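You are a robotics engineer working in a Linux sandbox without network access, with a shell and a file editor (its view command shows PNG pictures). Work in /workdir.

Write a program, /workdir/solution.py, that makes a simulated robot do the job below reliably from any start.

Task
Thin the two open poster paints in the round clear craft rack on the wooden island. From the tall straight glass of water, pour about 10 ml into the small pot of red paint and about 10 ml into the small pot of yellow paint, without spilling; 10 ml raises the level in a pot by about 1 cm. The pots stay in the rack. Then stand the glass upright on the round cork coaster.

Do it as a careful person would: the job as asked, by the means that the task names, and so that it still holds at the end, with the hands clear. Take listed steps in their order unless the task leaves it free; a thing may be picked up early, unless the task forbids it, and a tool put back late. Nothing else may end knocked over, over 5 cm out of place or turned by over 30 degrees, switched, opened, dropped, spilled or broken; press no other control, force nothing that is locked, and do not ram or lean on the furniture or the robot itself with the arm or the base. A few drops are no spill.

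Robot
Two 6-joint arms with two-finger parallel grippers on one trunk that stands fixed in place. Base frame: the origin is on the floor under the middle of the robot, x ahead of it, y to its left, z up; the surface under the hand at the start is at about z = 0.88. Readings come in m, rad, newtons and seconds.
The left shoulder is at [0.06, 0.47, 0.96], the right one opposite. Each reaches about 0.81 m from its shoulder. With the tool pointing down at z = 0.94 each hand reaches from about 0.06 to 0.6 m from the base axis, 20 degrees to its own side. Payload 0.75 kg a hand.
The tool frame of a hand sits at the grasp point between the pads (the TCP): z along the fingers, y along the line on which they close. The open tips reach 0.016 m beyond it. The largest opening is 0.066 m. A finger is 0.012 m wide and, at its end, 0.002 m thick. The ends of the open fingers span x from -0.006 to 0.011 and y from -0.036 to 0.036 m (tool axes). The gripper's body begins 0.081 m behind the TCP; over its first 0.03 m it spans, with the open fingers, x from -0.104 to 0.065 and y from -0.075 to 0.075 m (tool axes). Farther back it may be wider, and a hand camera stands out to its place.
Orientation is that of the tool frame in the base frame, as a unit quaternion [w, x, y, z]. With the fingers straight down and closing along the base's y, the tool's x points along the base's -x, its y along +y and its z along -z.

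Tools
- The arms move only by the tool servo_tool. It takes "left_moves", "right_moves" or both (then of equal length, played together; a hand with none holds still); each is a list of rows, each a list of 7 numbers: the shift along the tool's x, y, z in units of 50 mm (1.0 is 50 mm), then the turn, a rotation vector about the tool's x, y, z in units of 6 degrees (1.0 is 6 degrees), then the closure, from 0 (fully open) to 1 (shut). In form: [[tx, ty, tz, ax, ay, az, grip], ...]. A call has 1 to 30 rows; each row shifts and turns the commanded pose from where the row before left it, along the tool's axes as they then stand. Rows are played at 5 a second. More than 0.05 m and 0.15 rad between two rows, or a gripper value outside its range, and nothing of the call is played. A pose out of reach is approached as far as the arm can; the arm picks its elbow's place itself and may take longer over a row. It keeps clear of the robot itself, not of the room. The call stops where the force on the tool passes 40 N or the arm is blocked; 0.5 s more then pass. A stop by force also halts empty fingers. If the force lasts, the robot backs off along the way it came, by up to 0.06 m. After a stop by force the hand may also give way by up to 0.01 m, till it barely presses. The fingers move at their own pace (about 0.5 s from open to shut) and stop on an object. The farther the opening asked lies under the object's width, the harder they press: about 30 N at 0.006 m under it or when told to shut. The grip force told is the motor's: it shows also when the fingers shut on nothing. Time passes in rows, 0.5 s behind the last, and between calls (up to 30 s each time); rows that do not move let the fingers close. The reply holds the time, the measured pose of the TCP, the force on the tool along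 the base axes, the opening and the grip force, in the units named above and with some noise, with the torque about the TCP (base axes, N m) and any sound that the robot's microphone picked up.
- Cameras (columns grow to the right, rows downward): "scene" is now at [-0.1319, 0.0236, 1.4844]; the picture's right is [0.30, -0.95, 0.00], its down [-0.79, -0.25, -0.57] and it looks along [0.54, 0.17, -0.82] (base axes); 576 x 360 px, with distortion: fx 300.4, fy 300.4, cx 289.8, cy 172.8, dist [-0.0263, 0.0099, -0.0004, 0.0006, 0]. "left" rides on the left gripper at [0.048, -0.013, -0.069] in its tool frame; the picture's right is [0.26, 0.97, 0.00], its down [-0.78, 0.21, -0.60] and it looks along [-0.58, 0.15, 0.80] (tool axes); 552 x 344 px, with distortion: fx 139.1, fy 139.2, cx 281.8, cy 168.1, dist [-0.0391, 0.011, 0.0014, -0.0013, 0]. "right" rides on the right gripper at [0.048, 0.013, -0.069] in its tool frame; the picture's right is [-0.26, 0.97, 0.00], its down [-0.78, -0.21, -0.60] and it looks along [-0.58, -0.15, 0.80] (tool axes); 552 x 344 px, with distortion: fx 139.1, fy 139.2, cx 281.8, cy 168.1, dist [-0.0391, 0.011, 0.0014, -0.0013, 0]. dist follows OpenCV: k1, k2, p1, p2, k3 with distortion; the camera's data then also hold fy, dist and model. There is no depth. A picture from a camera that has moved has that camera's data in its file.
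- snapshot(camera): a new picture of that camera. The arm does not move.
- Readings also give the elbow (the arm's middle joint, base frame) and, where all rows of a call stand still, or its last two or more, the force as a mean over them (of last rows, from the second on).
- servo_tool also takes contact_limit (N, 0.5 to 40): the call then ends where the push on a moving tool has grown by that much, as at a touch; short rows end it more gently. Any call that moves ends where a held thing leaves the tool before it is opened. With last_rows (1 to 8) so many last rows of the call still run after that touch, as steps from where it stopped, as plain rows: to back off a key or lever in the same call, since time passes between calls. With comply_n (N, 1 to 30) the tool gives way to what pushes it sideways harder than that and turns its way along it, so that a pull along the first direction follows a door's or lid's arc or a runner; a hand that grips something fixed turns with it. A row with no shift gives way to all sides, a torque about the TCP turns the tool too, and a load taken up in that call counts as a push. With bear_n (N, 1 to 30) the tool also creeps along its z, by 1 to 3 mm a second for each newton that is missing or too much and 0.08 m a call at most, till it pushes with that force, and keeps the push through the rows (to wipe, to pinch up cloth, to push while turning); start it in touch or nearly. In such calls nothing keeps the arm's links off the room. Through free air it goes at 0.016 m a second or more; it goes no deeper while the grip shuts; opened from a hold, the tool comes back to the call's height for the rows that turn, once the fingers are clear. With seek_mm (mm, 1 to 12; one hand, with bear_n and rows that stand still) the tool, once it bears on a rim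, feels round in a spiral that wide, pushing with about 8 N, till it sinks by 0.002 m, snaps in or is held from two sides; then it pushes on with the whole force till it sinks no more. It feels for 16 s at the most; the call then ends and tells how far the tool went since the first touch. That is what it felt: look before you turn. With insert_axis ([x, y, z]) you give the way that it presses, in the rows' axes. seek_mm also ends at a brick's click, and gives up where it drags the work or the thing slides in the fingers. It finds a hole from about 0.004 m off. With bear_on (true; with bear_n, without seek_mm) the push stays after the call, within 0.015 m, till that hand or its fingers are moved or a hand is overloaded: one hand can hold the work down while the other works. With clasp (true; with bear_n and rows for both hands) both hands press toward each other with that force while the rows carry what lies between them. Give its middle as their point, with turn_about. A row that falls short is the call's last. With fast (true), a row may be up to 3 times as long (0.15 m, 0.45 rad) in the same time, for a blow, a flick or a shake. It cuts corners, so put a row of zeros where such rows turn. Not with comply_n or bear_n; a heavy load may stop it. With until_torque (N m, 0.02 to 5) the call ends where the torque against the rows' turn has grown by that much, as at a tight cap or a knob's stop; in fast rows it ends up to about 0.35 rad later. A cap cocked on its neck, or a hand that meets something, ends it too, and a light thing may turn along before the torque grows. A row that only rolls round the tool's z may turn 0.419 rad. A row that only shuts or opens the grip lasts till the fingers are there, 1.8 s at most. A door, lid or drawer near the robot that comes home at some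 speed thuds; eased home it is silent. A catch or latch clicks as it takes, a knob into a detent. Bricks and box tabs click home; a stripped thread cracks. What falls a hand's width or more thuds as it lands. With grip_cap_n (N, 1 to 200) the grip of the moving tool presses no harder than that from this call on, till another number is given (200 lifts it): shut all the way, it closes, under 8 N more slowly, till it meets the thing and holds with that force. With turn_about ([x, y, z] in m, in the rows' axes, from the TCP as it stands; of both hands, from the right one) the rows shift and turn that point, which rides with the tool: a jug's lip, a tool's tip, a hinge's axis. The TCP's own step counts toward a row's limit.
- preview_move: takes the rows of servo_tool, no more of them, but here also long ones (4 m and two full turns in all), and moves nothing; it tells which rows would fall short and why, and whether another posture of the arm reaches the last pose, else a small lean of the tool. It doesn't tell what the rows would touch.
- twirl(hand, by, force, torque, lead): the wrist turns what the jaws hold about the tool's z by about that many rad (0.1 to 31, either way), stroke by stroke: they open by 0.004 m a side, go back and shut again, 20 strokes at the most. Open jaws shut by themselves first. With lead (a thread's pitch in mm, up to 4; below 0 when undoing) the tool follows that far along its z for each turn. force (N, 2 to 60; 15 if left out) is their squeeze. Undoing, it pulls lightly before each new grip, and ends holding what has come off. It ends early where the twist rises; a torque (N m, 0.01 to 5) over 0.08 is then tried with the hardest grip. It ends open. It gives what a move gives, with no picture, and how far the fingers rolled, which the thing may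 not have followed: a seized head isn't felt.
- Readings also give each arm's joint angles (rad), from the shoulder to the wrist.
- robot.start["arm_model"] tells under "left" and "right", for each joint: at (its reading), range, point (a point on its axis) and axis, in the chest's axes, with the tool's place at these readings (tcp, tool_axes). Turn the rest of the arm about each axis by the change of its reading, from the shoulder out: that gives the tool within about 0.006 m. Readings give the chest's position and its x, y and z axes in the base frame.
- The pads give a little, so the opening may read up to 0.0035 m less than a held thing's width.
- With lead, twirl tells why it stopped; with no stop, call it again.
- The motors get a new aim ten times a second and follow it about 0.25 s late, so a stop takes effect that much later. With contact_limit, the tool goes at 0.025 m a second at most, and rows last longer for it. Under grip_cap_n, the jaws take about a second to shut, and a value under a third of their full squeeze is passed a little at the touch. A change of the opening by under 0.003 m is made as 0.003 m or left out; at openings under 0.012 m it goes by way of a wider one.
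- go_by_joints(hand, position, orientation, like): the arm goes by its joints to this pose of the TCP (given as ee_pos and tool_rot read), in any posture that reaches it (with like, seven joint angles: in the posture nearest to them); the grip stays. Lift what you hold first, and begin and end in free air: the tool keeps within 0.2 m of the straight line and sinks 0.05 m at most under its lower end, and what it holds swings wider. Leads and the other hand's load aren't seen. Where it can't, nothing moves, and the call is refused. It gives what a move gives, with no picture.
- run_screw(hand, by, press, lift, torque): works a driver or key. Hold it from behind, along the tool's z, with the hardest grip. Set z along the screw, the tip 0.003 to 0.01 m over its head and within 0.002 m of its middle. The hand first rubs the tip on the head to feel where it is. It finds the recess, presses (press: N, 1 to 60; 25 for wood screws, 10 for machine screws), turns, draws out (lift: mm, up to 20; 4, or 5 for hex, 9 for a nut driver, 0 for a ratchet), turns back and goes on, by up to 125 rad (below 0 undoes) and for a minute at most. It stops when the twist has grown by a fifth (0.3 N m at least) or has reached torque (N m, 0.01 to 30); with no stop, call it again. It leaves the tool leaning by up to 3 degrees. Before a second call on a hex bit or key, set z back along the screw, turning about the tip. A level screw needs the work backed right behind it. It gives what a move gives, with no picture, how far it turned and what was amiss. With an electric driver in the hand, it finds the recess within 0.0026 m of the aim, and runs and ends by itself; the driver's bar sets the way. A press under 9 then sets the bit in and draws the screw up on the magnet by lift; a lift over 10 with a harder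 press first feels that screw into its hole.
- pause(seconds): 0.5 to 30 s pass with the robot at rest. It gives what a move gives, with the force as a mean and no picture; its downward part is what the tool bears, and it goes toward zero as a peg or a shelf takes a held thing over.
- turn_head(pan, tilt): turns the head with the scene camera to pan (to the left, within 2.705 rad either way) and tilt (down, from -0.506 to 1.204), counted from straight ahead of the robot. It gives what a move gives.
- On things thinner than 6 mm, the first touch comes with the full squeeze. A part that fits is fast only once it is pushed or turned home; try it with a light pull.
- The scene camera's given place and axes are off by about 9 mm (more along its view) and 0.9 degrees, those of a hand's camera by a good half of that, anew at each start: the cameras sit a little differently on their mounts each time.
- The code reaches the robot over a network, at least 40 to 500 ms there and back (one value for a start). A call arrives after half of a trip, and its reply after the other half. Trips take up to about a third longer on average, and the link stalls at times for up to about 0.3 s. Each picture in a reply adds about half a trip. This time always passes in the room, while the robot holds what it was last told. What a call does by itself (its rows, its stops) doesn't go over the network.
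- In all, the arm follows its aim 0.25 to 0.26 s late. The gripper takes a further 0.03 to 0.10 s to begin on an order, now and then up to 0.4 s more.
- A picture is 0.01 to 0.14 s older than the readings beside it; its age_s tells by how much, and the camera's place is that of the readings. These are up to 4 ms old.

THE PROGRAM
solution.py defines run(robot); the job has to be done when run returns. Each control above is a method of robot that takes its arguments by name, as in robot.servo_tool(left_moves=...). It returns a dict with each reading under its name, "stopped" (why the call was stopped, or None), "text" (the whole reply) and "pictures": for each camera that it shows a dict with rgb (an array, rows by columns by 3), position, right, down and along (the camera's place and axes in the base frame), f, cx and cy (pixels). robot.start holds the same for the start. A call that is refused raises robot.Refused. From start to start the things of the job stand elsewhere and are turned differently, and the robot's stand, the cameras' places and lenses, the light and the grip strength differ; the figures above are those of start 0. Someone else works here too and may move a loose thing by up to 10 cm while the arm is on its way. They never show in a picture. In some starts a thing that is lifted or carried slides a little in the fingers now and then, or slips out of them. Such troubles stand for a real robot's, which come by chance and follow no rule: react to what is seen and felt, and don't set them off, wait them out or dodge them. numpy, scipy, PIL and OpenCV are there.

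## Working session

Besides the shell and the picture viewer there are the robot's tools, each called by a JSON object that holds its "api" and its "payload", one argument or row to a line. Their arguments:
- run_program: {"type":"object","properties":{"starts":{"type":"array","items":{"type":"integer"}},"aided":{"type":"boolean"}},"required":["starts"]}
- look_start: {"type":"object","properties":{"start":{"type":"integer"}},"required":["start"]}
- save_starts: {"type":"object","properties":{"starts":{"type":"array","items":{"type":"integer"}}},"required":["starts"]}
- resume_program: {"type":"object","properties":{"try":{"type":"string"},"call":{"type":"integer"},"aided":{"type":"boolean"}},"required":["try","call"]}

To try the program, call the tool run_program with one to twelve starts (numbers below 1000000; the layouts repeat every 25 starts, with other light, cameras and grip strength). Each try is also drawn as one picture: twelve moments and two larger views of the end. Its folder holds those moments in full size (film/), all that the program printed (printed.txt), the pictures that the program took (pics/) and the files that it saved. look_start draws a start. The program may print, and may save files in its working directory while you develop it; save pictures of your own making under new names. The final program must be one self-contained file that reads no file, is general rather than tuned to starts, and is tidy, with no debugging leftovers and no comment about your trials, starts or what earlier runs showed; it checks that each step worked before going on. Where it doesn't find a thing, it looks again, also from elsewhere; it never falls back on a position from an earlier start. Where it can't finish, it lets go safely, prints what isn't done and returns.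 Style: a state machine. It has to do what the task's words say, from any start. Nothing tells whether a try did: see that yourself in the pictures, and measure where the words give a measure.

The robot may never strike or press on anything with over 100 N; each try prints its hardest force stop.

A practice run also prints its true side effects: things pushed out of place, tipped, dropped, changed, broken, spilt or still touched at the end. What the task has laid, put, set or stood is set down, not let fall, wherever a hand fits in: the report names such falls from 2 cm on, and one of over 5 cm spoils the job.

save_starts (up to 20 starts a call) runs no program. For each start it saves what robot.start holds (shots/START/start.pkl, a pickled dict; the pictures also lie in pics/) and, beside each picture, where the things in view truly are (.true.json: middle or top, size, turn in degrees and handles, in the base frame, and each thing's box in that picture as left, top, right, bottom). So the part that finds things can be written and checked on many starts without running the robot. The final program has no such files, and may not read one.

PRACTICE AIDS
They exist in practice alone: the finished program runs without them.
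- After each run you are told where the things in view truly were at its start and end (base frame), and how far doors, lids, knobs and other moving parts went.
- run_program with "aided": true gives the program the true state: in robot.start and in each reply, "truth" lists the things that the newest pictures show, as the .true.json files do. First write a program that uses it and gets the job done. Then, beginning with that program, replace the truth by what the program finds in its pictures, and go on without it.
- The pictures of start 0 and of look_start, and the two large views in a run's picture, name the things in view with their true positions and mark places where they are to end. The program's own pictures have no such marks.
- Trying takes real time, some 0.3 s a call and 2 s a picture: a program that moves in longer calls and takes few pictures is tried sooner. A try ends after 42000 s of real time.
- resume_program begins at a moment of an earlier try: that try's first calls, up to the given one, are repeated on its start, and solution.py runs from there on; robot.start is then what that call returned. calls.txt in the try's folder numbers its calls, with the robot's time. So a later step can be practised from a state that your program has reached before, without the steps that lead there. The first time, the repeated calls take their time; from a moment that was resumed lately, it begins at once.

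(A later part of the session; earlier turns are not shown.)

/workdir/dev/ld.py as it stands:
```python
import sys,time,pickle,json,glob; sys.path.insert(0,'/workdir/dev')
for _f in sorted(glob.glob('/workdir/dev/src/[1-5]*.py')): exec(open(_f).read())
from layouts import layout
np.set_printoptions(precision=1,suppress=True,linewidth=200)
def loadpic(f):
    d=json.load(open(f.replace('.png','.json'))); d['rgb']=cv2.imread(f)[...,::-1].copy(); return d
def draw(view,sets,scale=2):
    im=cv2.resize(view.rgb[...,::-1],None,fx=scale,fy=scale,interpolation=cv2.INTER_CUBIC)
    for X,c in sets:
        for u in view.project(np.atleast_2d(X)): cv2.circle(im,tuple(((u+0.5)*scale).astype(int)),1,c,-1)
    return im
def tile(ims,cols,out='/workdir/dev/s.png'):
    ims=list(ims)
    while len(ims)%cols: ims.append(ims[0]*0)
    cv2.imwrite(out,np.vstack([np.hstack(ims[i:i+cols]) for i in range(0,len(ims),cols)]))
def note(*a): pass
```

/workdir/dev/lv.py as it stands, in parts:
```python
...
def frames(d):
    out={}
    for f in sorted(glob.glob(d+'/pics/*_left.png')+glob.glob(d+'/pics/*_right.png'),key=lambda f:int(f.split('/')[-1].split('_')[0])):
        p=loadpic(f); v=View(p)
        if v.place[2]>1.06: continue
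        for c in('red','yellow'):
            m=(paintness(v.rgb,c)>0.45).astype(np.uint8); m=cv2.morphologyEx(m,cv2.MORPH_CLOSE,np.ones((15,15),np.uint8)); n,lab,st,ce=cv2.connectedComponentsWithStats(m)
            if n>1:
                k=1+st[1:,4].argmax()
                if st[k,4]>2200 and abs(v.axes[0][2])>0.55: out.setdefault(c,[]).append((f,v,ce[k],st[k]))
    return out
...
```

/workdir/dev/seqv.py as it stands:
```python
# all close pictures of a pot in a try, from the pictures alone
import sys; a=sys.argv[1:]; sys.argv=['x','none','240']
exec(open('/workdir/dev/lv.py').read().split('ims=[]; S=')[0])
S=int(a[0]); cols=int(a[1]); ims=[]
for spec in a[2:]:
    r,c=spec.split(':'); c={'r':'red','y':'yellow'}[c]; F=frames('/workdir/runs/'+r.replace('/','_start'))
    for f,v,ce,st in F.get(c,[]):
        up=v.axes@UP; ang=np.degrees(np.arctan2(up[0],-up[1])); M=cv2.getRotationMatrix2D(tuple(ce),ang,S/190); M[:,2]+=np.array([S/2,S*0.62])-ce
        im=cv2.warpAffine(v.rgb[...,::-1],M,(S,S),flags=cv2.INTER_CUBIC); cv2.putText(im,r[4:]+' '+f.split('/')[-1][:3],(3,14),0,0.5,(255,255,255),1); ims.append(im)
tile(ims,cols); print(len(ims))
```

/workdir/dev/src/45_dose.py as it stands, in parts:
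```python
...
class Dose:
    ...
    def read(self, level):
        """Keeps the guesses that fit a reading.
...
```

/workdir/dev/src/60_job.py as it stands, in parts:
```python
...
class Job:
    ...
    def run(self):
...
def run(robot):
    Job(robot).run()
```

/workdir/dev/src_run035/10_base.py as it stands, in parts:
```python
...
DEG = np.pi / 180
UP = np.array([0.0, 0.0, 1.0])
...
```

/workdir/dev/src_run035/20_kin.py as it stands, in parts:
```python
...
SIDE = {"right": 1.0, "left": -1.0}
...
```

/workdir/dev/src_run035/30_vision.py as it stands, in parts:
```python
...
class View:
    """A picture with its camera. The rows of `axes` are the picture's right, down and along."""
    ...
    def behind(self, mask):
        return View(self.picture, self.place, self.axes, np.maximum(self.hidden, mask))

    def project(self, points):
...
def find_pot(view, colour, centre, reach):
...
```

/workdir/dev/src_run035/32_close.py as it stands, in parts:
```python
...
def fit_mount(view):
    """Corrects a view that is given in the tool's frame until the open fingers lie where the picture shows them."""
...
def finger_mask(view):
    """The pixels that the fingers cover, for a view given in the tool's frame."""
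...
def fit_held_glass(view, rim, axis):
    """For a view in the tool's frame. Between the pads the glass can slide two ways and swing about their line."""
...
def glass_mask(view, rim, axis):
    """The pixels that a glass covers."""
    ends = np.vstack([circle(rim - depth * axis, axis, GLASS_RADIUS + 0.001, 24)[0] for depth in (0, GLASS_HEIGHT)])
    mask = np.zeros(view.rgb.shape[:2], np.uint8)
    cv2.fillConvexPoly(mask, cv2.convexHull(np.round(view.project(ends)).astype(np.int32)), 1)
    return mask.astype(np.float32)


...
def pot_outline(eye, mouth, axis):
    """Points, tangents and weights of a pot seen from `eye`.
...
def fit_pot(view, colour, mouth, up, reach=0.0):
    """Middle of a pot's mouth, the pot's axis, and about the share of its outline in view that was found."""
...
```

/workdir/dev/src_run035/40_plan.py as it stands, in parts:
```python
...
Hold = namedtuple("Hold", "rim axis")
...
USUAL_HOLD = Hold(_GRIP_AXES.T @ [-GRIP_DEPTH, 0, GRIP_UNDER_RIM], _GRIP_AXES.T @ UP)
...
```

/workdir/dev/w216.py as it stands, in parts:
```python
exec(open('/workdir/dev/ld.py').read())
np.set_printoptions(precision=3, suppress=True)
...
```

```bash
cd /workdir/dev; cat src/30_vision.py; cat potset.py; cat ptest2.py; ls -la potset.pkl sights.pkl
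```

```text
# ---------------------------------------------------------------- cameras

def sample(image, uv):
    """Values of a picture at fractional pixel places."""
    if image.ndim == 3:
        return np.stack([sample(image[..., c], uv) for c in range(image.shape[2])], -1)
    return map_coordinates(image, [uv[..., 1], uv[..., 0]], order=1, mode="nearest")


def smooth(image, sigma):
    return cv2.GaussianBlur(image.astype(np.float32), (0, 0), sigma)


def peaks(profiles, offsets):
    """Place and height of the highest point of each profile, finer than the samples."""
    i = np.clip(profiles.argmax(1), 1, len(offsets) - 2)
    a, b, c = (profiles[np.arange(len(profiles)), i + k] for k in (-1, 0, 1))
    fraction = np.clip(0.5 * (a - c) / np.minimum(a - 2 * b + c, -1e-9), -1, 1)
    return offsets[i] + (offsets[1] - offsets[0]) * fraction, b


class View:
    """A picture with its camera. The rows of `axes` are the picture's right, down and along."""

    def __init__(self, picture, place=None, axes=None, hidden=None):
        self.picture, self.rgb, self.hidden = picture, picture["rgb"], hidden
        self.place = np.array(picture["position"], float) if place is None else place
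        self.axes = np.array([picture[k] for k in ("right", "down", "along")], float) if axes is None else axes

    def moved(self, shift, rotation):
        return View(self.picture, self.place + shift, self.axes @ turn(rotation).T)

    def behind(self, mask):
        return View(self.picture, self.place, self.axes, np.maximum(self.hidden, mask))

    def project(self, points):
        p = self.picture
        d = (points - self.place) @ self.axes.T
        x, y = (np.clip(d[..., i] / np.maximum(d[..., 2], 1e-3), -2.5, 2.5) for i in (0, 1))
        k1, k2, p1, p2 = p["dist"][:4]
        r2 = x * x + y * y
        k = 1 + k1 * r2 + k2 * r2 * r2
        return np.stack([p["cx"] + p["f"] * (x * k + 2 * p1 * x * y + p2 * (r2 + 2 * x * x)),
                         p["cy"] + p["fy"] * (y * k + p1 * (r2 + 2 * y * y) + 2 * p2 * x * y)], -1)

    def shows(self, points, border=2):
        uv = self.project(points)
        inside = ((uv > border) & (uv < np.array(self.rgb.shape[1::-1]) - 1 - border)).all(-1)
        return inside if self.hidden is None else inside & (sample(self.hidden, uv) < 0.5)

    def read(self, image, points):
        return sample(image, self.project(points))

    def normals(self, points, tangents):
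        """Pixel places of points on a curve, and the curve's normals in the picture."""
        uv = self.project(points)
        t = unit(self.project(points + 1e-4 * tangents) - uv)
        return uv, np.stack([t[..., 1], -t[..., 0]], -1)


def best_spot(score, centre, reach, step):
    """The spot on a level plane round `centre` that scores highest, searched coarsely and then finely."""
    for half, spacing in ((reach, step), (step, step / 4)):
        dx, dy = (np.arange(-r, r + spacing / 2, spacing) for r in np.broadcast_to(half, 2))
        spots = centre + grid(dx, dy, [0.0])
        scores = np.concatenate([score(part) for part in np.array_split(spots, len(spots) // 2000 + 1)])
        centre = spots[scores.argmax()]
    return centre, scores.max()


def ring(radius, count=24):
    return circle(np.zeros(3), UP, radius, count)[0]


# ---------------------------------------------------------------- finding things on the table

WORK_MIDDLE, WORK_REACH = np.array([0.48, -0.05, TABLE]), (0.32, 0.48)


def paintness(rgb, colour):
    """How much each pixel has the colour of a paint, from 0 to 1."""
    r, g, b = np.moveaxis(rgb.astype(np.float32), -1, 0)
    excess = r - g - np.maximum(g - b, 0) if colour == "red" else g - b - 1.5 * np.abs(0.86 * r - g)
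    return np.clip(excess / (r + 15), 0, 1)


def paleness(view, centre=WORK_MIDDLE, reach=0.3):
    """How much paler than the table's wood each pixel is: about 0 for wood, 0.5 for cork, 1 for grey."""
    r, _, b = np.moveaxis(smooth(view.rgb, 0.7) + 6, -1, 0)
    blueness = np.log(b / r)
    spots = centre + grid(*[np.linspace(-reach, reach, 40)] * 2, [0.0])
    values = view.read(blueness, spots[view.shows(spots)])
    wood = np.median(values[values < np.percentile(values, 10) + 0.35])
    return (blueness - wood) / max(-wood, 0.5)


def find_pot(view, colour, centre, reach):
    paint = smooth(paintness(view.rgb, colour), 0.6)
    inside, outside = np.vstack([ring(0.016, 12), ring(0.008, 4)]), ring(0.027)
    outside = outside[outside @ unit(across(centre - view.place, UP)) > -0.01]
    spot, score = best_spot(lambda s: view.read(paint, s[:, None] + inside).mean(1)
                            - view.read(paint, s[:, None] + outside).mean(1),
                            at_height(centre, POT_TOP - 0.004), reach, 0.006)
    return at_height(spot, POT_TOP), score


def find_rack_yaw(view, yellow):
    """The rack's turn, from the white lids of the closed pots beside the yellow one, and how clearly they show."""
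    rgb = smooth(view.rgb, 0.6)
    white = rgb.min(2) / np.percentile(rgb.min(2), 99)
    trials = grid(np.arange(-40, 40.1, 1) * DEG, *[np.arange(-0.003, 0.0031, 0.0015)] * 2)
    lids = (RACK_LIDS - RACK_YELLOW) @ np.swapaxes(about(2, trials[:, 0]), 1, 2) + at_height(yellow, LID_TOP)
    lids[..., :2] += trials[:, None, 1:]
    contrast = view.read(white, lids[:, :, None] + ring(0.0165)) - view.read(white, lids[:, :, None] + ring(0.0225))
    scores = contrast.mean((1, 2))
    return trials[scores.argmax(), 0], scores.max()


def find_rack(view):
    """The mouths of the two open pots and the rack's turn, or None."""
    red, red_score = find_pot(view, "red", WORK_MIDDLE, WORK_REACH)
    yellow, yellow_score = find_pot(view, "yellow", red, 0.18)
    if min(red_score, yellow_score) < 0.2 or not 0.1 < norm(red - yellow) < 0.18:
        return None
    yaw, lid_score = find_rack_yaw(view, yellow)
    note("rack", red_score, yellow_score, lid_score, yaw)
    return ({"red": red, "yellow": yellow}, yaw) if lid_score > 0.1 else None


def find_glass(view, pivot):
    """The foot of the standing glass, known by the grey water low down and the dark line of its rim, and a score."""
    pale = np.clip(paleness(view) / 0.5, 0, 1)
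    light = np.log(smooth(view.rgb.mean(2), 0.6) + 20)
    rim, tangents = circle(GLASS_HEIGHT * UP, UP, RIM_RADIUS, 20)
    arc = heading(np.linspace(-1.2, 1.2, 5))

    def zone(feet, radius, low, high):
        """Paleness on the near arc, the two sides and the far arc of a piece of upright cylinder."""
        away = unit(across(feet - view.place, UP))
        frames = np.stack([away, np.cross(UP, away), np.broadcast_to(UP, away.shape)], 1)
        side = np.outer(np.linspace(0.008, 0.04, 5), UP)
        outline = np.vstack([low * UP - radius * arc, side + [0, radius, 0], side - [0, radius, 0],
                             high * UP + radius * arc])
        return view.read(pale, feet[:, None] + outline @ frames).reshape(len(feet), 4, -1).mean(2)

    def rim_line(feet):
        uv, n = view.normals(feet[:, None] + rim, tangents)
        flanks = np.minimum(sample(light, uv + 2 * n), sample(light, uv - 2 * n))
        return np.tanh((flanks - sample(light, uv)) / 0.06).mean(1)

    def score(feet):
        inside, outside = zone(feet, 0.022, 0.008, 0.038), zone(feet, 0.038, 0.0, 0.06)
        scores = 0.5 * (inside.mean(1) + inside.min(1)) - outside.mean(1)
        scores *= view.shows(feet + 0.03 * UP) & (norm((feet - pivot)[:, :2]) > RACK_RADIUS + 0.02)
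        likely = scores > 0.25
        lines = [rim_line(feet[likely] + shift) for shift in grid(*[(-0.002, 0.002)] * 2, (-0.006, 0, 0.006))]
        scores[likely] += 0.3 * np.max(lines, 0)
        return scores

    return best_spot(score, WORK_MIDDLE, WORK_REACH, 0.005)


def water_shows(view, rim, axis):
    """Whether there is grey water where a glass with this rim would have it."""
    points = circle(rim - (GLASS_HEIGHT - 0.03) * axis, axis, 0.015, 12)[0]
    return np.median(view.read(paleness(view, at_height(rim, TABLE)), points)) > 0.25


def find_coaster(view, pivot):
    """The middle of the coaster's top, a disc of cork with wood round it, and the share of its edge that shows."""
    pale = smooth(paleness(view), 0.5)

    def score(spots):
        middle, edge, beyond = (view.read(pale, spots[:, None] + ring(r, 32)) for r in (0.028, 0.042, 0.058))
        step = np.clip((np.minimum(middle, edge) - beyond) / 0.2, 0, 1)
        cork_on_wood = np.clip((0.85 - edge) / 0.2, 0, 1) * np.clip((0.3 - beyond) / 0.15, 0, 1)
        fits = (step * cork_on_wood - np.clip(1 - edge / 0.15, 0, 1)) * view.shows(spots[:, None] + ring(0.058, 32))
        return fits.mean(1) * (norm((spots - pivot)[:, :2]) > RACK_RADIUS + 0.02)

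    return best_spot(score, at_height(WORK_MIDDLE, COASTER_TOP), WORK_REACH, 0.006)


def bare_spots(view):
    """Places where the table is bare wood all round a standing glass."""
    wood = (paleness(view) < 0.2).astype(np.float32)
    spots = grid(np.arange(0.2, 0.66, 0.01), np.arange(-0.36, 0.3, 0.01), [TABLE])
    points = spots[:, None] + np.vstack([ring(0.02, 6), ring(0.04, 12), ring(0.056)])
    return spots[((view.read(wood, points) > 0.5) & view.shows(points)).all(1)]


# collects sequences of pot frames (aim + gauge) into potset.pkl
__name__="lib"; exec(open("/workdir/dev/gtest.py").read())
out=[]
for r in sorted(sum((glob.glob('/workdir/runs/%s*/log.pkl'%p) for p in sys.argv[1:]),[])):
    run=r.split('/')[-2]; L=load(run); A={f['i']:f for f in wet(run)}; seq=None; mounts={}
    for i,e in enumerate(L,1):
        if e[0]=='note':
            n=e[1]
            if n[0]=='mount': mounts[n[1]]=n[2]
            if n[0]=='play': hand=n[1]
            if n[0]=='STATE' and n[1]=='aim': seq=dict(run=run,fr=[]); out.append(seq)
            if n[0]=='way': seq['way']=n[1:4]
        if i in A and seq is not None:
            f=A[i]; v=f['v']; seq['fr'].append((v.picture,v.place,v.axes,v.hidden>0.5,f['kind'],f['m'],f['ax'],f['seen'],i)); seq['colour']=f['colour']; seq['mount']=mounts[hand]; seq['hand']=hand
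out=[s for s in out if len(s['fr'])>2]
pickle.dump(out,open('/workdir/dev/potset.pkl','wb'))
for s in out:
    p,pl,ax,h,k,m,a,sn,i=s['fr'][min(4,len(s['fr'])-1)]; v=View(p,pl,ax,h.astype(np.float32)); pts=pot_outline(pl,m,a)[0]
    print(s['run'][4:],s['hand'][0],s['colour'][0],'way',np.round(s['way'],3)[1:]*[1,1e3],'f %.0f'%p['f'],np.round(s['mount']),'dist %.0f'%(norm(m-pl)*1e3),'top %.0f'%v.project(pts[46:])[:,1].min(),'vis %.2f'%v.shows(pts).mean(),'seen',' '.join('%d'%(f[7]*10) for f in s['fr']))
exec(open('/workdir/dev/lib.py').read())
S=pickle.load(open('/workdir/dev/potset.pkl','rb'))
def V(f): return View(f[0],f[1],f[2],f[3].astype(np.float32))
def track(s,rng=None):
    mouth=s['fr'][0][5]+(0 if rng is None else rng.normal(0,.004,3)); up=UP; out=[]
    for k,f in enumerate(s['fr']):
        v=V(f)
        if f[4]=='pot': mouth,ax,seen=fit_pot(v,s['colour'],mouth+(0 if rng is None else rng.normal(0,.0015,3)),up,.015 if k==0 else .008); up=unit(up+.4*(ax-up))
        else: mouth,ax,seen=fit_pot(v,s['colour'],mouth,up)
        out.append((mouth,ax,seen))
    return out
if __name__=='__main__':
  t=time.time(); n=0
  for j,s in enumerate(S):
    if len(sys.argv)>1 and not any(a in s['run'] for a in sys.argv[1:]): continue
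    o=track(s); o2=track(s,np.random.default_rng(j)); n+=2*len(o); M=np.array([x[0] for x in o]); M2=np.array([x[0] for x in o2])
    print(j,s['run'][9:],s['colour'][0],'step %.0f'%(norm(np.diff(M,axis=0)).max()*1e3),'vs old %.0f'%(norm(M-np.array([f[5] for f in s['fr']])).max()*1e3),'rep %.0f'%(norm(M-M2).max()*1e3),'seen',''.join('%d'%(x[2]*10) for x in o),''.join('%d'%(f[7]*10) for f in s['fr']))
  print((time.time()-t)/n)
-rw-r--r-- 1 agent agent 326970394 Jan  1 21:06 potset.pkl
-rw-r--r-- 1 agent agent  33663049 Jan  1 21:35 sights.pkl
```

```bash
cd /workdir/dev; cat > rp.py <<'EOF'
exec(open('/workdir/dev/ld.py').read())
np.set_printoptions(precision=1, suppress=True)
class Rec:
    """pictures of a final-build try, with calibrated mounts"""
    def __init__(s,run):
        s.R='/workdir/runs/'+run.replace('/','_start')+'/pics/'; s.m={}
        s.files=sorted(glob.glob(s.R+'*_left.png')+glob.glob(s.R+'*_right.png'),key=lambda f:int(f.split('/')[-1].split('_')[0]))
        for hand in SIDE:
            fs=[f for f in s.files if hand in f.split('/')[-1] and '/000' not in f]
            if fs:
                p,T,nv=s.nominal(fs[0]); m=fit_mount(nv); s.m[hand]=(m,finger_mask(m))
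    def nominal(s,f):
        hand='left' if 'left' in f.split('/')[-1] else 'right'; sd=SIDE[hand]
        mp=np.array([0.048,0.013*sd,-0.069]); mA=np.array([[-0.26*sd,0.97,0],[-0.78,-0.21*sd,-0.6],[-0.58,-0.15*sd,0.8]])
        u,_,vt=np.linalg.svd(mA); mA=u@vt
        v=View(loadpic(f)); T=v.axes.T@mA; u,_,vt=np.linalg.svd(T); T=u@vt; p=v.place-T@mp
        return p,T,View(v.picture,mp,v.axes@T)
    def get(s,n,hold=USUAL_HOLD):
        f=[f for f in s.files if int(f.split('/')[-1].split('_')[0])==n][0]; hand='left' if 'left' in f.split('/')[-1] else 'right'
        p,T,nv=s.nominal(f); m,fi=s.m[hand]
        view=View(nv.picture,p+T@m.place,m.axes@T.T,fi)
        rim,axis,sc=fit_held_glass(View(nv.picture,m.place,m.axes),hold.rim,hold.axis)
        return view.behind(glass_mask(view,p+T@rim,T@axis)),Hold(rim,axis),sc,p,T
def crop(v,sets,c,half=70,scale=3,label=''):
    im=draw(v,sets,scale); u=(v.project(c)*scale).astype(int); im=cv2.copyMakeBorder(im,*[half*scale]*4,cv2.BORDER_CONSTANT)
    u=np.clip(u,0,[552*scale,344*scale]); im=im[u[1]:u[1]+2*half*scale,u[0]:u[0]+2*half*scale].copy(); cv2.putText(im,label,(3,16),0,0.55,(0,0,255),2); return im
EOF
cat > r212.py <<'EOF'
exec(open('/workdir/dev/rp.py').read())
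r=Rec('037/212'); true=np.array([0.343,-0.139,0.944]); ims=[]
for n in map(int,sys.argv[1:]):
    v,hold,sc,p,T=r.get(n)
    g=find_pot(v,'yellow',true,0.08)
    m,ax,seen=fit_pot(v,'yellow',true,UP,0.045)
    print(n,'hold',hold.rim*1e3,round(sc,2),'tcp',p*1e3,'| find',(g[0]-true)*1e3,round(float(g[1]),2),'| fit',(m-true)*1e3,ax[:2]/DEG,round(seen,2))
    ims.append(crop(v,[(pot_outline(v.place,m,ax)[0],(255,0,0))],m,60,3,'%d %.2f'%(n,seen)))
tile(ims,5)
EOF
python r212.py 87 90 92 95 104 106 109 113 166 168 171 173 177 179 181 184 187 189 191 193
```

```text
87 hold [ 29.6   0.6 -22.5] 0.51 tcp [ 297.6 -121.4  995.8] | find [4.  2.5 0. ] 0.4 | fit [0.3 0.4 4.2] [-1.6 -0.9] 0.64
90 hold [ 29.7   0.1 -22.7] 0.54 tcp [ 297.1 -121.9  994.8] | find [2.5 2.5 0. ] 0.41 | fit [0.3 0.5 4. ] [-1.6 -1.2] 0.66
92 hold [ 29.6   0.1 -22.7] 0.55 tcp [ 297.2 -122.2  994.7] | find [2.5 2.5 0. ] 0.41 | fit [0.4 0.5 4.1] [-1.1 -1.3] 0.67
95 hold [ 29.6   0.1 -22.7] 0.53 tcp [ 297.2 -122.3  994.6] | find [2.5 2.5 0. ] 0.41 | fit [0.4 0.5 4.3] [-1.3 -1.1] 0.66
104 hold [ 29.7  -0.2 -22.6] 0.52 tcp [ 297.4 -122.1  995.3] | find [2.5 1.  0. ] 0.43 | fit [-25.7 -16.4  -0.6] [0. 0.] 0.0
106 hold [ 29.5  -0.3 -22.7] 0.53 tcp [ 297.6 -122.1  995.6] | find [1. 1. 0.] 0.43 | fit [-27.8 -14.7  -0.6] [-0. -0.] 0.0
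109 hold [ 28.1   0.1 -23.8] 0.56 tcp [ 297.4 -122.   995.4] | find [1.  2.5 0. ] 0.43 | fit [-25.7 -16.4   0. ] [0. 0.] 0.0
113 hold [ 26.2  -0.9 -22.9] 0.51 tcp [ 277.8 -160.8 1100. ] | find [2.5 5.5 0. ] 0.23 | fit [-32.6  17.5  -2.6] [3.5 0.7] 0.17
166 hold [38.1  1.3 -8.9] 0.57 tcp [ 273.3 -236.5 1115.8] | find [ 4. 10.  0.] 0.53 | fit [-24.8  29.7  -2.1] [-14.4  -5.9] 0.12
168 hold [38.2  0.9 -9.2] 0.58 tcp [ 237.9 -206.1 1107.7] | find [1.  8.5 0. ] 0.55 | fit [-26.6  34.5 -17. ] [20.1  1.9] 0.15
171 hold [38.1  1.6 -8.9] 0.56 tcp [ 295.5 -197.1 1107.4] | find [2.5 5.5 0. ] 0.44 | fit [-15.5  31.7   2.5] [ 1.2 25.1] 0.23
173 hold [ 38.1   1.1 -10. ] 0.57 tcp [ 268.1 -130.5 1047.7] | find [-2.   5.5  0. ] 0.35 | fit [ 13.6 -14.3  -3.4] [0. 0.] 0.0
177 hold [37.8  1.8 -8.7] 0.58 tcp [ 262.9 -146.7 1097.6] | find [-0.5  4.   0. ] 0.4 | fit [-29.3   5.7 -10.2] [0. 0.] 0.0
179 hold [38.1  0.5 -9.5] 0.57 tcp [ 252.6 -160.5 1106.4] | find [1. 7. 0.] 0.48 | fit [-25.3  30.8 -16.7] [-0.6  0.2] 0.2
181 hold [37.8  1.4 -8.7] 0.55 tcp [ 259.4 -130.3 1026.9] | find [-2.   5.5  0. ] 0.23 | fit [-0.3  0.4  8.4] [-2.9 -0.5] 0.42
184 hold [38.1  1.3 -9.5] 0.57 tcp [ 254.8 -146.1 1075.5] | find [-0.5  4.   0. ] 0.46 | fit [-29.4  21.3 -12.5] [-3.8  0.6] 0.18
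187 hold [37.9  1.9 -9. ] 0.58 tcp [ 246.5 -156.7 1089.9] | find [-0.5  4.   0. ] 0.45 | fit [2.3 4.  3.6] [-2.2 -0.1] 0.4
189 hold [38.   1.2 -9.3] 0.56 tcp [ 251.5 -191.4 1108.7] | find [2.5 7.  0. ] 0.54 | fit [-24.9  24.7   3.9] [-1.6 -3. ] 0.17
191 hold [ 33.3   0.2 -18.6] 0.54 tcp [ 218.3 -160.4 1099.4] | find [-59.   50.5   0. ] 0.09 | fit [0. 0. 0.] [0. 0.] 0.0
193 hold [ 32.8  -0.7 -18.4] 0.54 tcp [ 275.4 -152.3 1098.4] | find [ 4. 10.  0.] 0.2 | fit [-8.6 -5.  -3.8] [0. 0.] 0.0
```

View /workdir/dev/s.png

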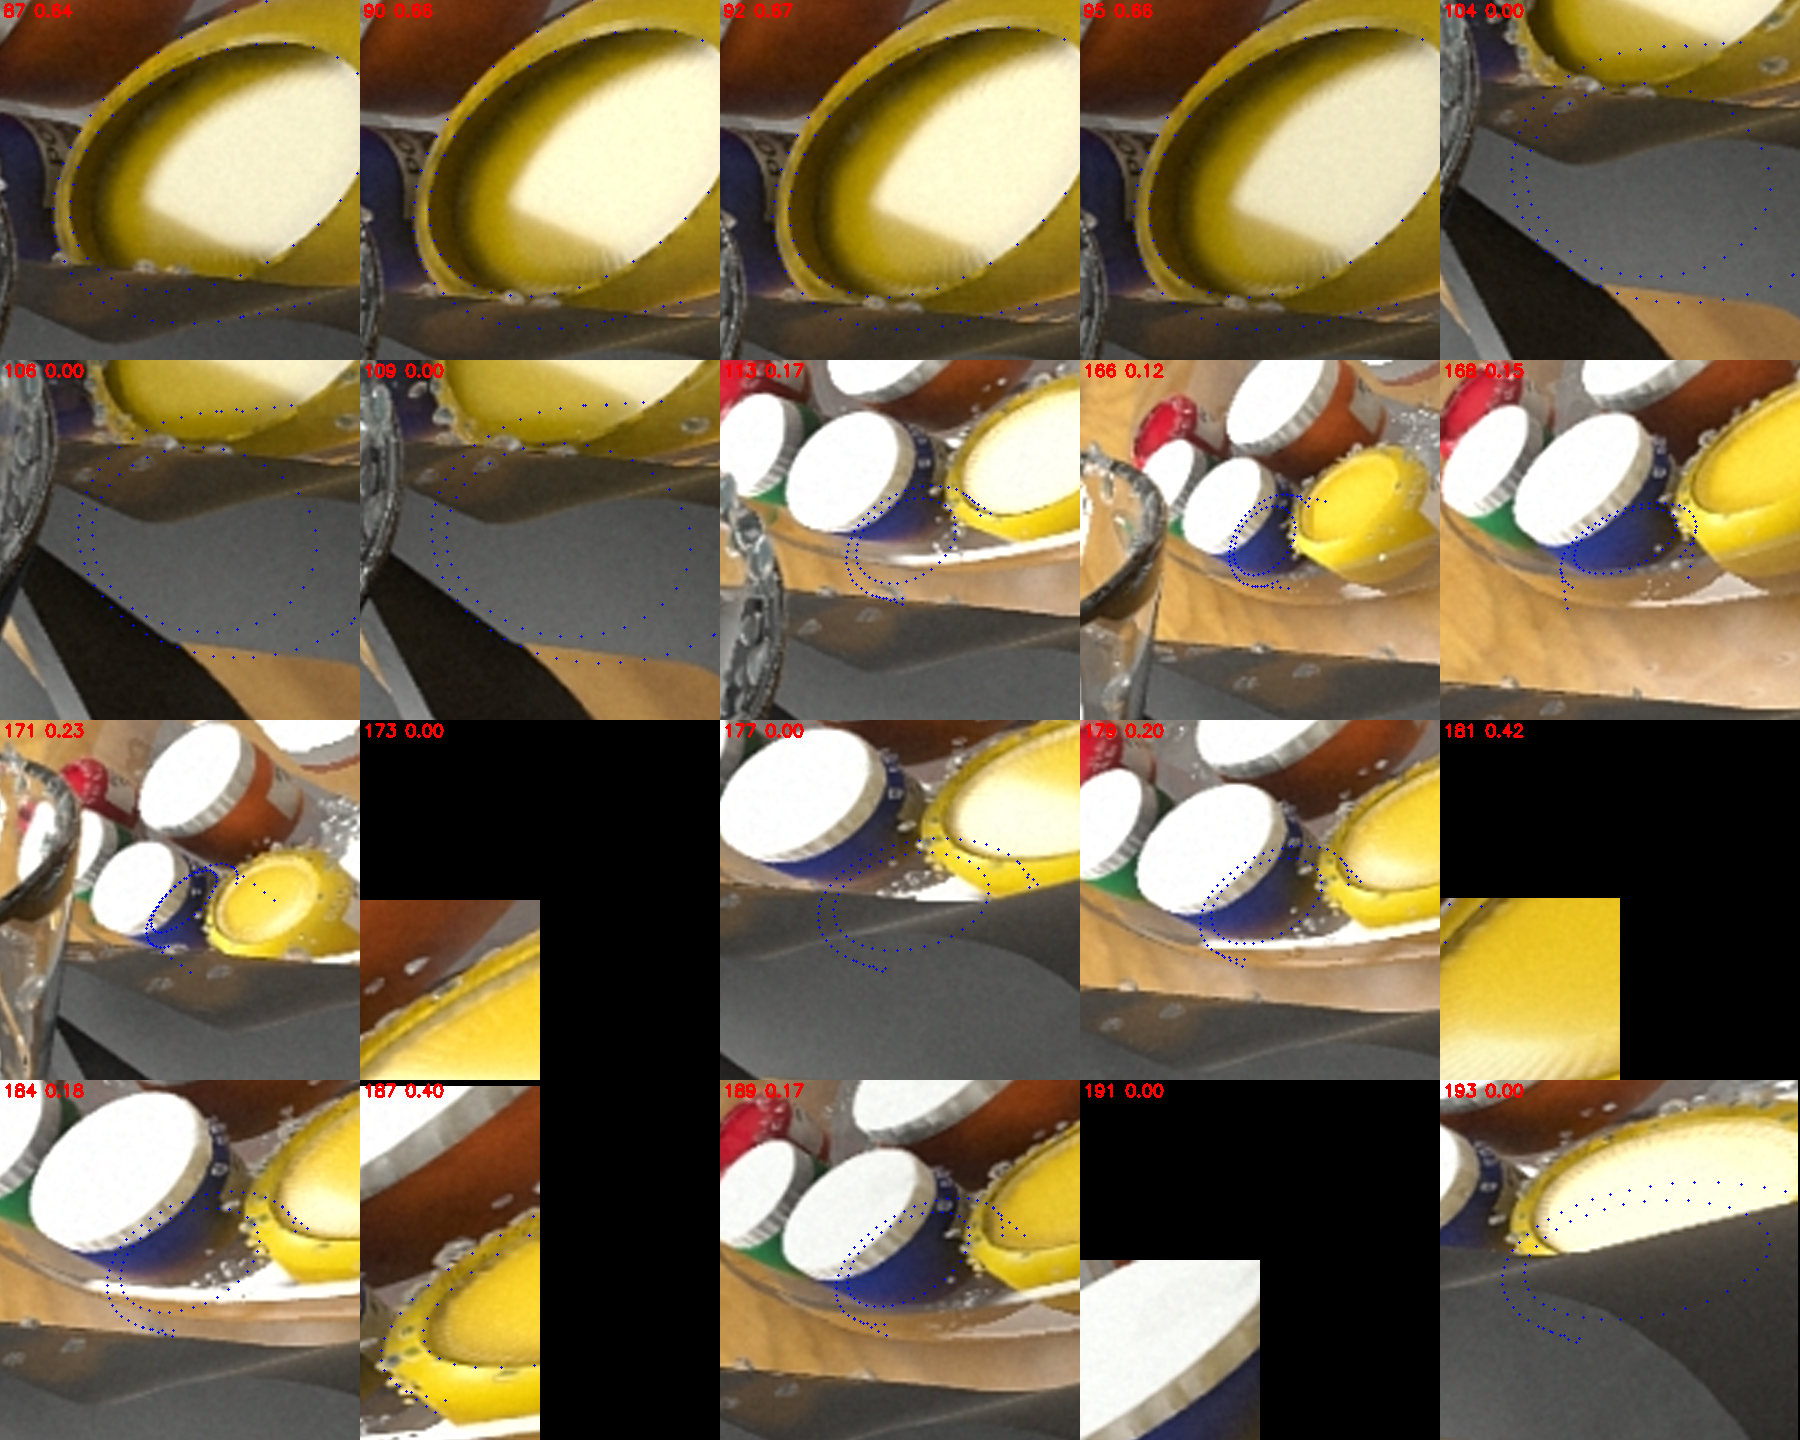

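```bash
cd /workdir/dev; cat rd.py; python rd.py 037/212:y | head -30; python seqv.py 300 6 037/212:y; python - <<'EOF'
import cv2
im=cv2.imread('/workdir/dev/s.png'); cv2.imwrite('/workdir/dev/s.png',im[:900])
EOF
```

```text
import sys; a=sys.argv[1:]; sys.argv=['x','none','240']
exec(open('/workdir/dev/lv.py').read().split('ims=[]; S=')[0])
def mouth_of(v,c,ce):
    p=v.picture; d=unit(v.axes.T@np.array([(ce[0]-p['cx'])/p['f'],(ce[1]-p['cy'])/p['fy'],1])); g=v.place+d*(POT_TOP-0.008-v.place[2])/d[2]
    m,ax,s=fit_pot(v,c,at_height(g,POT_TOP),UP,0.03)
    for _ in range(2): m,ax,s=fit_pot(v,c,m,ax)
    return m,ax,s
for spec in a:
    r,c=spec.split(':'); c={'r':'red','y':'yellow'}[c]; F=frames('/workdir/runs/'+r.replace('/','_start')); print(spec); s0=None
    for f,v,ce,st in F.get(c,[])[3:]:
        m,ax,s=mouth_of(v,c,ce); l=read_wall(v,m,ax)
        if l: s0=s0 or l.surface; print('  ',f.split('/')[-1][:3],'seen %.2f d%.1f sh%.2f surf%.2f un%.2f'%(s,(l.depth or 0)*1e3,l.shade,l.surface-s0,l.unevenness))
037/212:y
   090 seen 0.55 d12.5 sh1.44 surf0.00 un0.98
   092 seen 0.61 d12.8 sh1.42 surf-0.05 un0.97
   095 seen 0.63 d12.8 sh1.40 surf-0.14 un0.94
   097 seen 0.61 d12.7 sh1.35 surf-0.13 un0.93
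   099 seen 0.56 d11.0 sh1.51 surf0.05 un0.94
   102 seen 0.51 d10.3 sh1.41 surf-0.02 un0.82
   104 seen 0.53 d7.0 sh1.31 surf0.07 un0.74
   109 seen 0.07 d10.2 sh0.54 surf0.08 un0.72
   264 seen 0.12 d0.0 sh0.18 surf-1.24 un0.30
   266 seen 0.18 d14.2 sh0.12 surf-1.25 un0.28
   276 seen 0.19 d0.0 sh-0.65 surf-1.17 un0.24
17
```

View /workdir/dev/s.png

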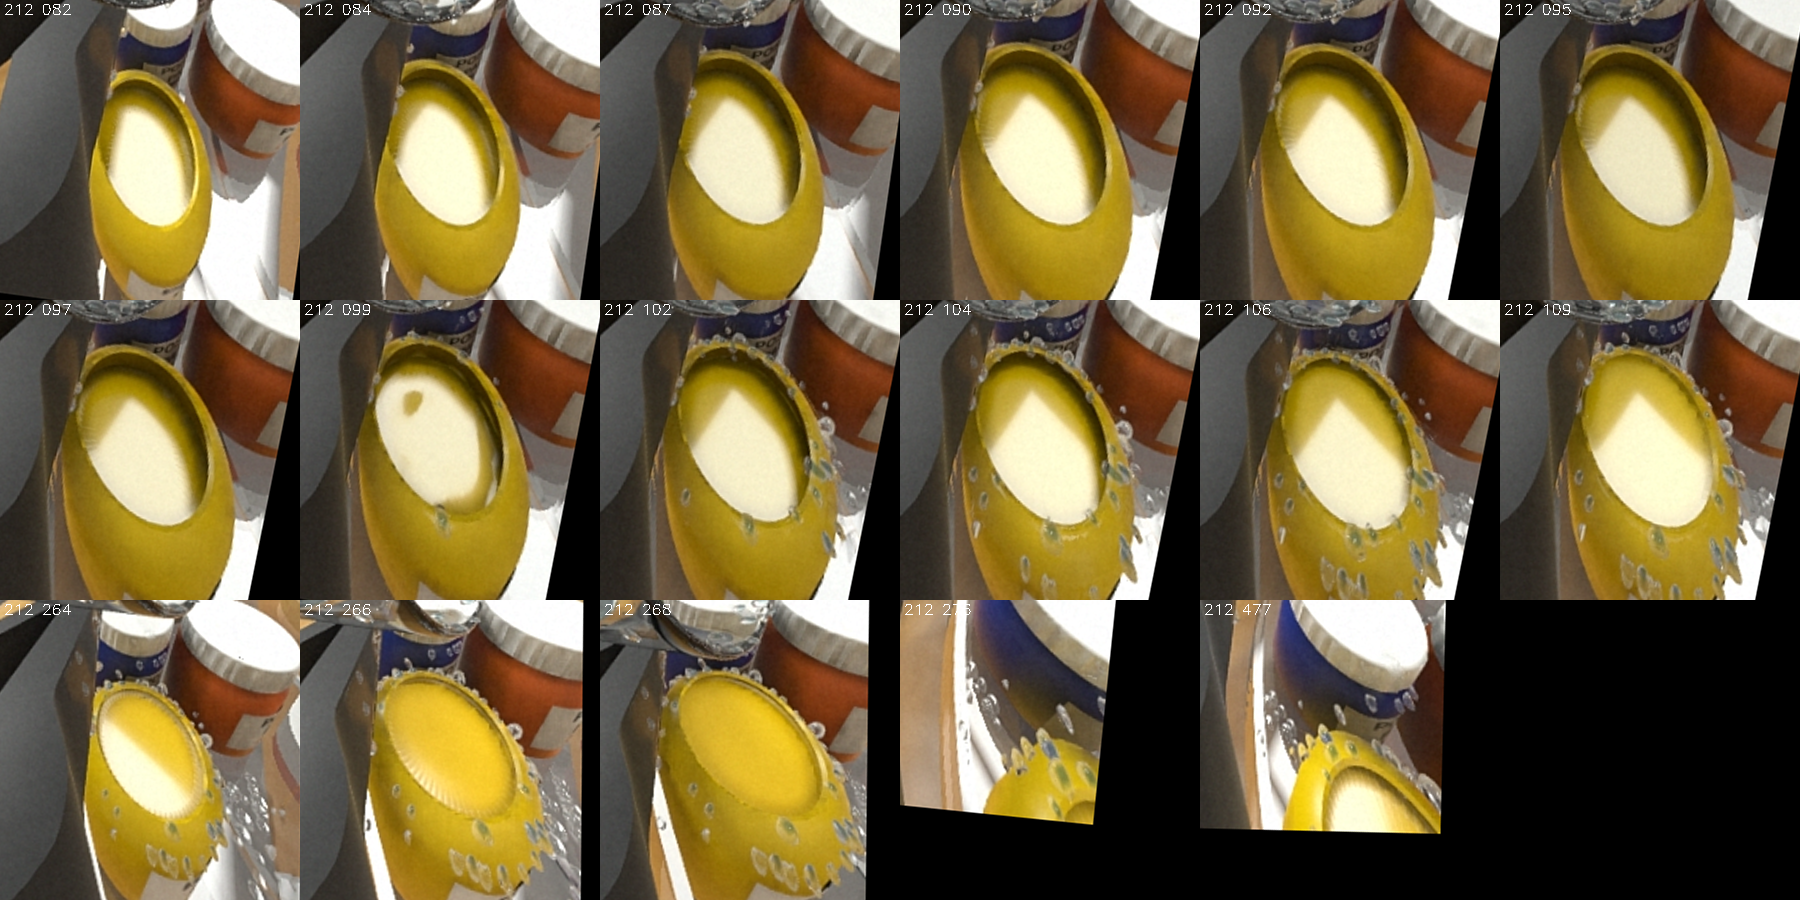

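```bash
cd /workdir/dev; cat rep3.py; cat dsim6.py | head -80; cat truthml.py; ls -la *.pkl; cat wetn.py
```

```text
exec(open('/workdir/dev/ld.py').read())
SEQ=pickle.load(open('seq3.pkl','rb'))
def replay(seq):
    st=seq['steps']; D=Dose(Level(*st[0]['level'])); est=[]
    for k,t in enumerate(st):
        if k and t['gush']: D.tip(t['peak']*DEG)
        elif k: D.unsettle(1.5*DEG)
        if t['level']: D.read(Level(*t['level']))
        est.append(D.given())
    return est,D
if sys.argv[0].endswith('rep3.py'):
    R=[]
    for seq in SEQ:
        if seq['T']:
            est,D=replay(seq); R.append((seq['T'],est[-1],D.amounts.std(),seq['colour']=='red'))
            if abs(seq['T']-est[-1])>1.3: print(seq['run'],seq['colour'],seq['T'],np.round(est[3:],1))
    R=np.array(R); e=R[:,0]-R[:,1]; k=R[:,0]<14
    print(len(R),'bias %.2f sd %.2f own %.2f red %.2f yellow %.2f; without overflows %.2f %.2f'%(e.mean(),e.std(),R[:,2].mean(),e[R[:,3]>0].mean(),e[R[:,3]==0].mean(),e[k].mean(),e[k].std()))
exec(open('/workdir/dev/ld.py').read())
import em2
p,g,_=pickle.load(open('em2.pkl','rb'))
GUESSES=2000
def world(seed):
    rng=np.random.default_rng(seed); n=rng.normal
    span=2.8*np.exp(n()*0.38); onset=78+n()*1.6-span; tpm=0.14*np.exp(n()*0.3); dry=rng.choice([10.2,11.4])+n()*0.4; bias=n()*0.75; dd=np.clip(0.64+(dry-10.2)*0.1+n()*0.1,0.45,1.0); a=0.0; reg=True
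    def look():
        r=dry-a/1.05; u=10.8+0.5*(dry-10.8)-a/1.07+bias
        none=rng.random()<0.004+0.9*em2.sig(((-1.3 if reg else 2.1)-r)/0.45)
        d=max(r+(0.39*min(a/6,1)-0.34*min(a/.3,1)*np.exp(-a/2) if reg else -0.18),3.2)+n()*(0.2 if a<0.1 else 0.55)
        if rng.random()<(0.02+em2.sig((3.6-r)/0.7))*(1 if reg else 0.4): d=max(4.2,r+2)+n()*1.1
        sh=min(0.09*dd/0.68*max(u+0.95,0),dd) if reg else 0.075*max(r-3.1,0)
        wrong=rng.random()<(0.15 if sh<0.1 else 0.02)
        return Level(None if none else d*1e-3,sh+n()*(0.015+0.06*sh),0.3 if reg!=wrong else 0,0)
    D=Dose(Level((dry+n()*0.2)*1e-3,dd,0,0)); k=0; wet=0
    while not D.over() and k<30:
        pk=D.next_peak(); D.tip(pk); k+=1; onset+=n()*(1.2 if rng.random()<0.04 else 0.2)
        q=2.6*(max(pk/DEG+n()*0.31-onset-tpm*a,0)/span)**1.83*np.exp(n()*0.18); a+=q; wet+=q>0.1
        if a>3 and q>0.3 and rng.random()<0.4: reg=rng.random()<0.5
        D.read(look())
    return a,k,wet,D.given()
def trial(cfg):
    globals().update(cfg); R=np.array([world(s) for s in range(1400)]); a=R[:,0]
    from scipy.stats import norm as N; W=(R[:,2]+np.roll(R[:,2],1)); pf=N.cdf(np.log(np.maximum(W,1)/17.3)/0.22).mean(); pd=2*((a<7)|(a>13)).mean()
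    return 'flag %.1f dose %.1f sum %.1f '%(100*pf,100*pd,100*(pf+pd))+'%s mean %.2f sd %.2f  <7 %.1f%% <8 %.1f%% >12 %.1f%% >13 %.1f%% >14 %.1f%% cycles %.1f wet %.1f'%([round(v/DEG,2) if 'STEP' in k else v for k,v in cfg.items()],a.mean(),a.std(),*(100*m.mean() for m in (a<7,a<8,a>12,a>13,a>14)),R[:,1].mean(),R[:,2].mean())
from multiprocessing import Pool
base={}
C=[{**base,**c} for c in eval(sys.argv[1])]
for r in Pool(2).map(trial,C,1): print(r)
FULL={141:87,142:108,143:106,144:116,145:95,146:113,147:108,149:99,152:97,155:106,156:91,181:104}
REST={'030_start141':77,'030_start142':97,'030_start143':97,'030_start144':107,'030_start145':88,'030_start146':104,'030_start147':98,'030_start149':90,'030_start152':91,'030_start156':83,'030_start181':96}
REST.update({'031_start%d'%k:v for k,v in {141:73,142:94,143:92,144:102,146:99,147:96,149:85,152:86,155:95,156:79,181:90}.items()})
REST.update({'032_start%d'%k:v for k,v in {141:76,142:97,143:98,144:104,145:85,146:104,147:96,149:90,152:86,155:100,156:84,181:96}.items()})
TRUE={r:FULL[int(r[9:])]-v for r,v in REST.items()}

REST.update({'033_start%d'%k:v for k,v in {141:76,142:97,143:97,144:104,145:83,146:105,147:100,149:91,152:84,155:96,156:79,181:97}.items()})
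TRUE={r:FULL[int(r[9:])]-v for r,v in REST.items()}
-rw-r--r-- 1 agent agent  25094953 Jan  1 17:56 coframes.pkl
-rw-r--r-- 1 agent agent  92765235 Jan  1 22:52 corks.pkl
-rw-r--r-- 1 agent agent    599147 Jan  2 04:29 em.pkl
-rw-r--r-- 1 agent agent    748938 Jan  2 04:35 em2.pkl
-rw-r--r-- 1 agent agent  17676833 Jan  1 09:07 fr14.pkl
-rw-r--r-- 1 agent agent  17681796 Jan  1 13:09 fr14b.pkl
-rw-r--r-- 1 agent agent  14256269 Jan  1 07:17 potfit.pkl
-rw-r--r-- 1 agent agent 326970394 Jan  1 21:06 potset.pkl
-rw-r--r-- 1 agent agent  68798150 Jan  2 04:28 prof.pkl
-rw-r--r-- 1 agent agent 258168984 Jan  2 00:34 scenes.pkl
-rw-r--r-- 1 agent agent  24621132 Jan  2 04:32 seq2.pkl
-rw-r--r-- 1 agent agent    112940 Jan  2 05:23 seq3.pkl
-rw-r--r-- 1 agent agent   3406334 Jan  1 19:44 seqs.pkl
-rw-r--r-- 1 agent agent  33663049 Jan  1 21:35 sights.pkl
-rw-r--r-- 1 agent agent 175742051 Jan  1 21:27 takes.pkl
-rw-r--r-- 1 agent agent 212211387 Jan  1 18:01 wetframes.pkl
-rw-r--r-- 1 agent agent   3796211 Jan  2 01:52 wl.pkl
import sys; pre=sys.argv[1:]; sys.argv=['x']
exec(open('/workdir/dev/rd.py').read().split('for spec in a')[0])
def one(d):
    F=frames(d); out=[]
    for c in('red','yellow'):
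        R=[]
        for f,v,ce,st in F.get(c,[])[2:]:
            try: m,ax,s=mouth_of(v,c,ce); l=read_wall(v,m,ax)
            except Exception: continue
            if l and s>0.2: R.append(((l.depth or 0)*1e3,l.shade))
        if not R: out.append(0); continue
        R=np.array(R); dry=np.median(R[:3,0]); k=np.flatnonzero(R[:,0]>dry-0.55)
        k=k[k<np.r_[np.flatnonzero(R[:,0]<dry-3),99][0]]
        out.append(len(R)-1-int(k.max()))
    return d.split('/')[-1],out,sum(out)
from multiprocessing import Pool
for r in Pool(2).imap(one,sorted(sum((glob.glob('/workdir/runs/%s_*'%p) for p in pre),[]))): print(*r,end=' | ')
```

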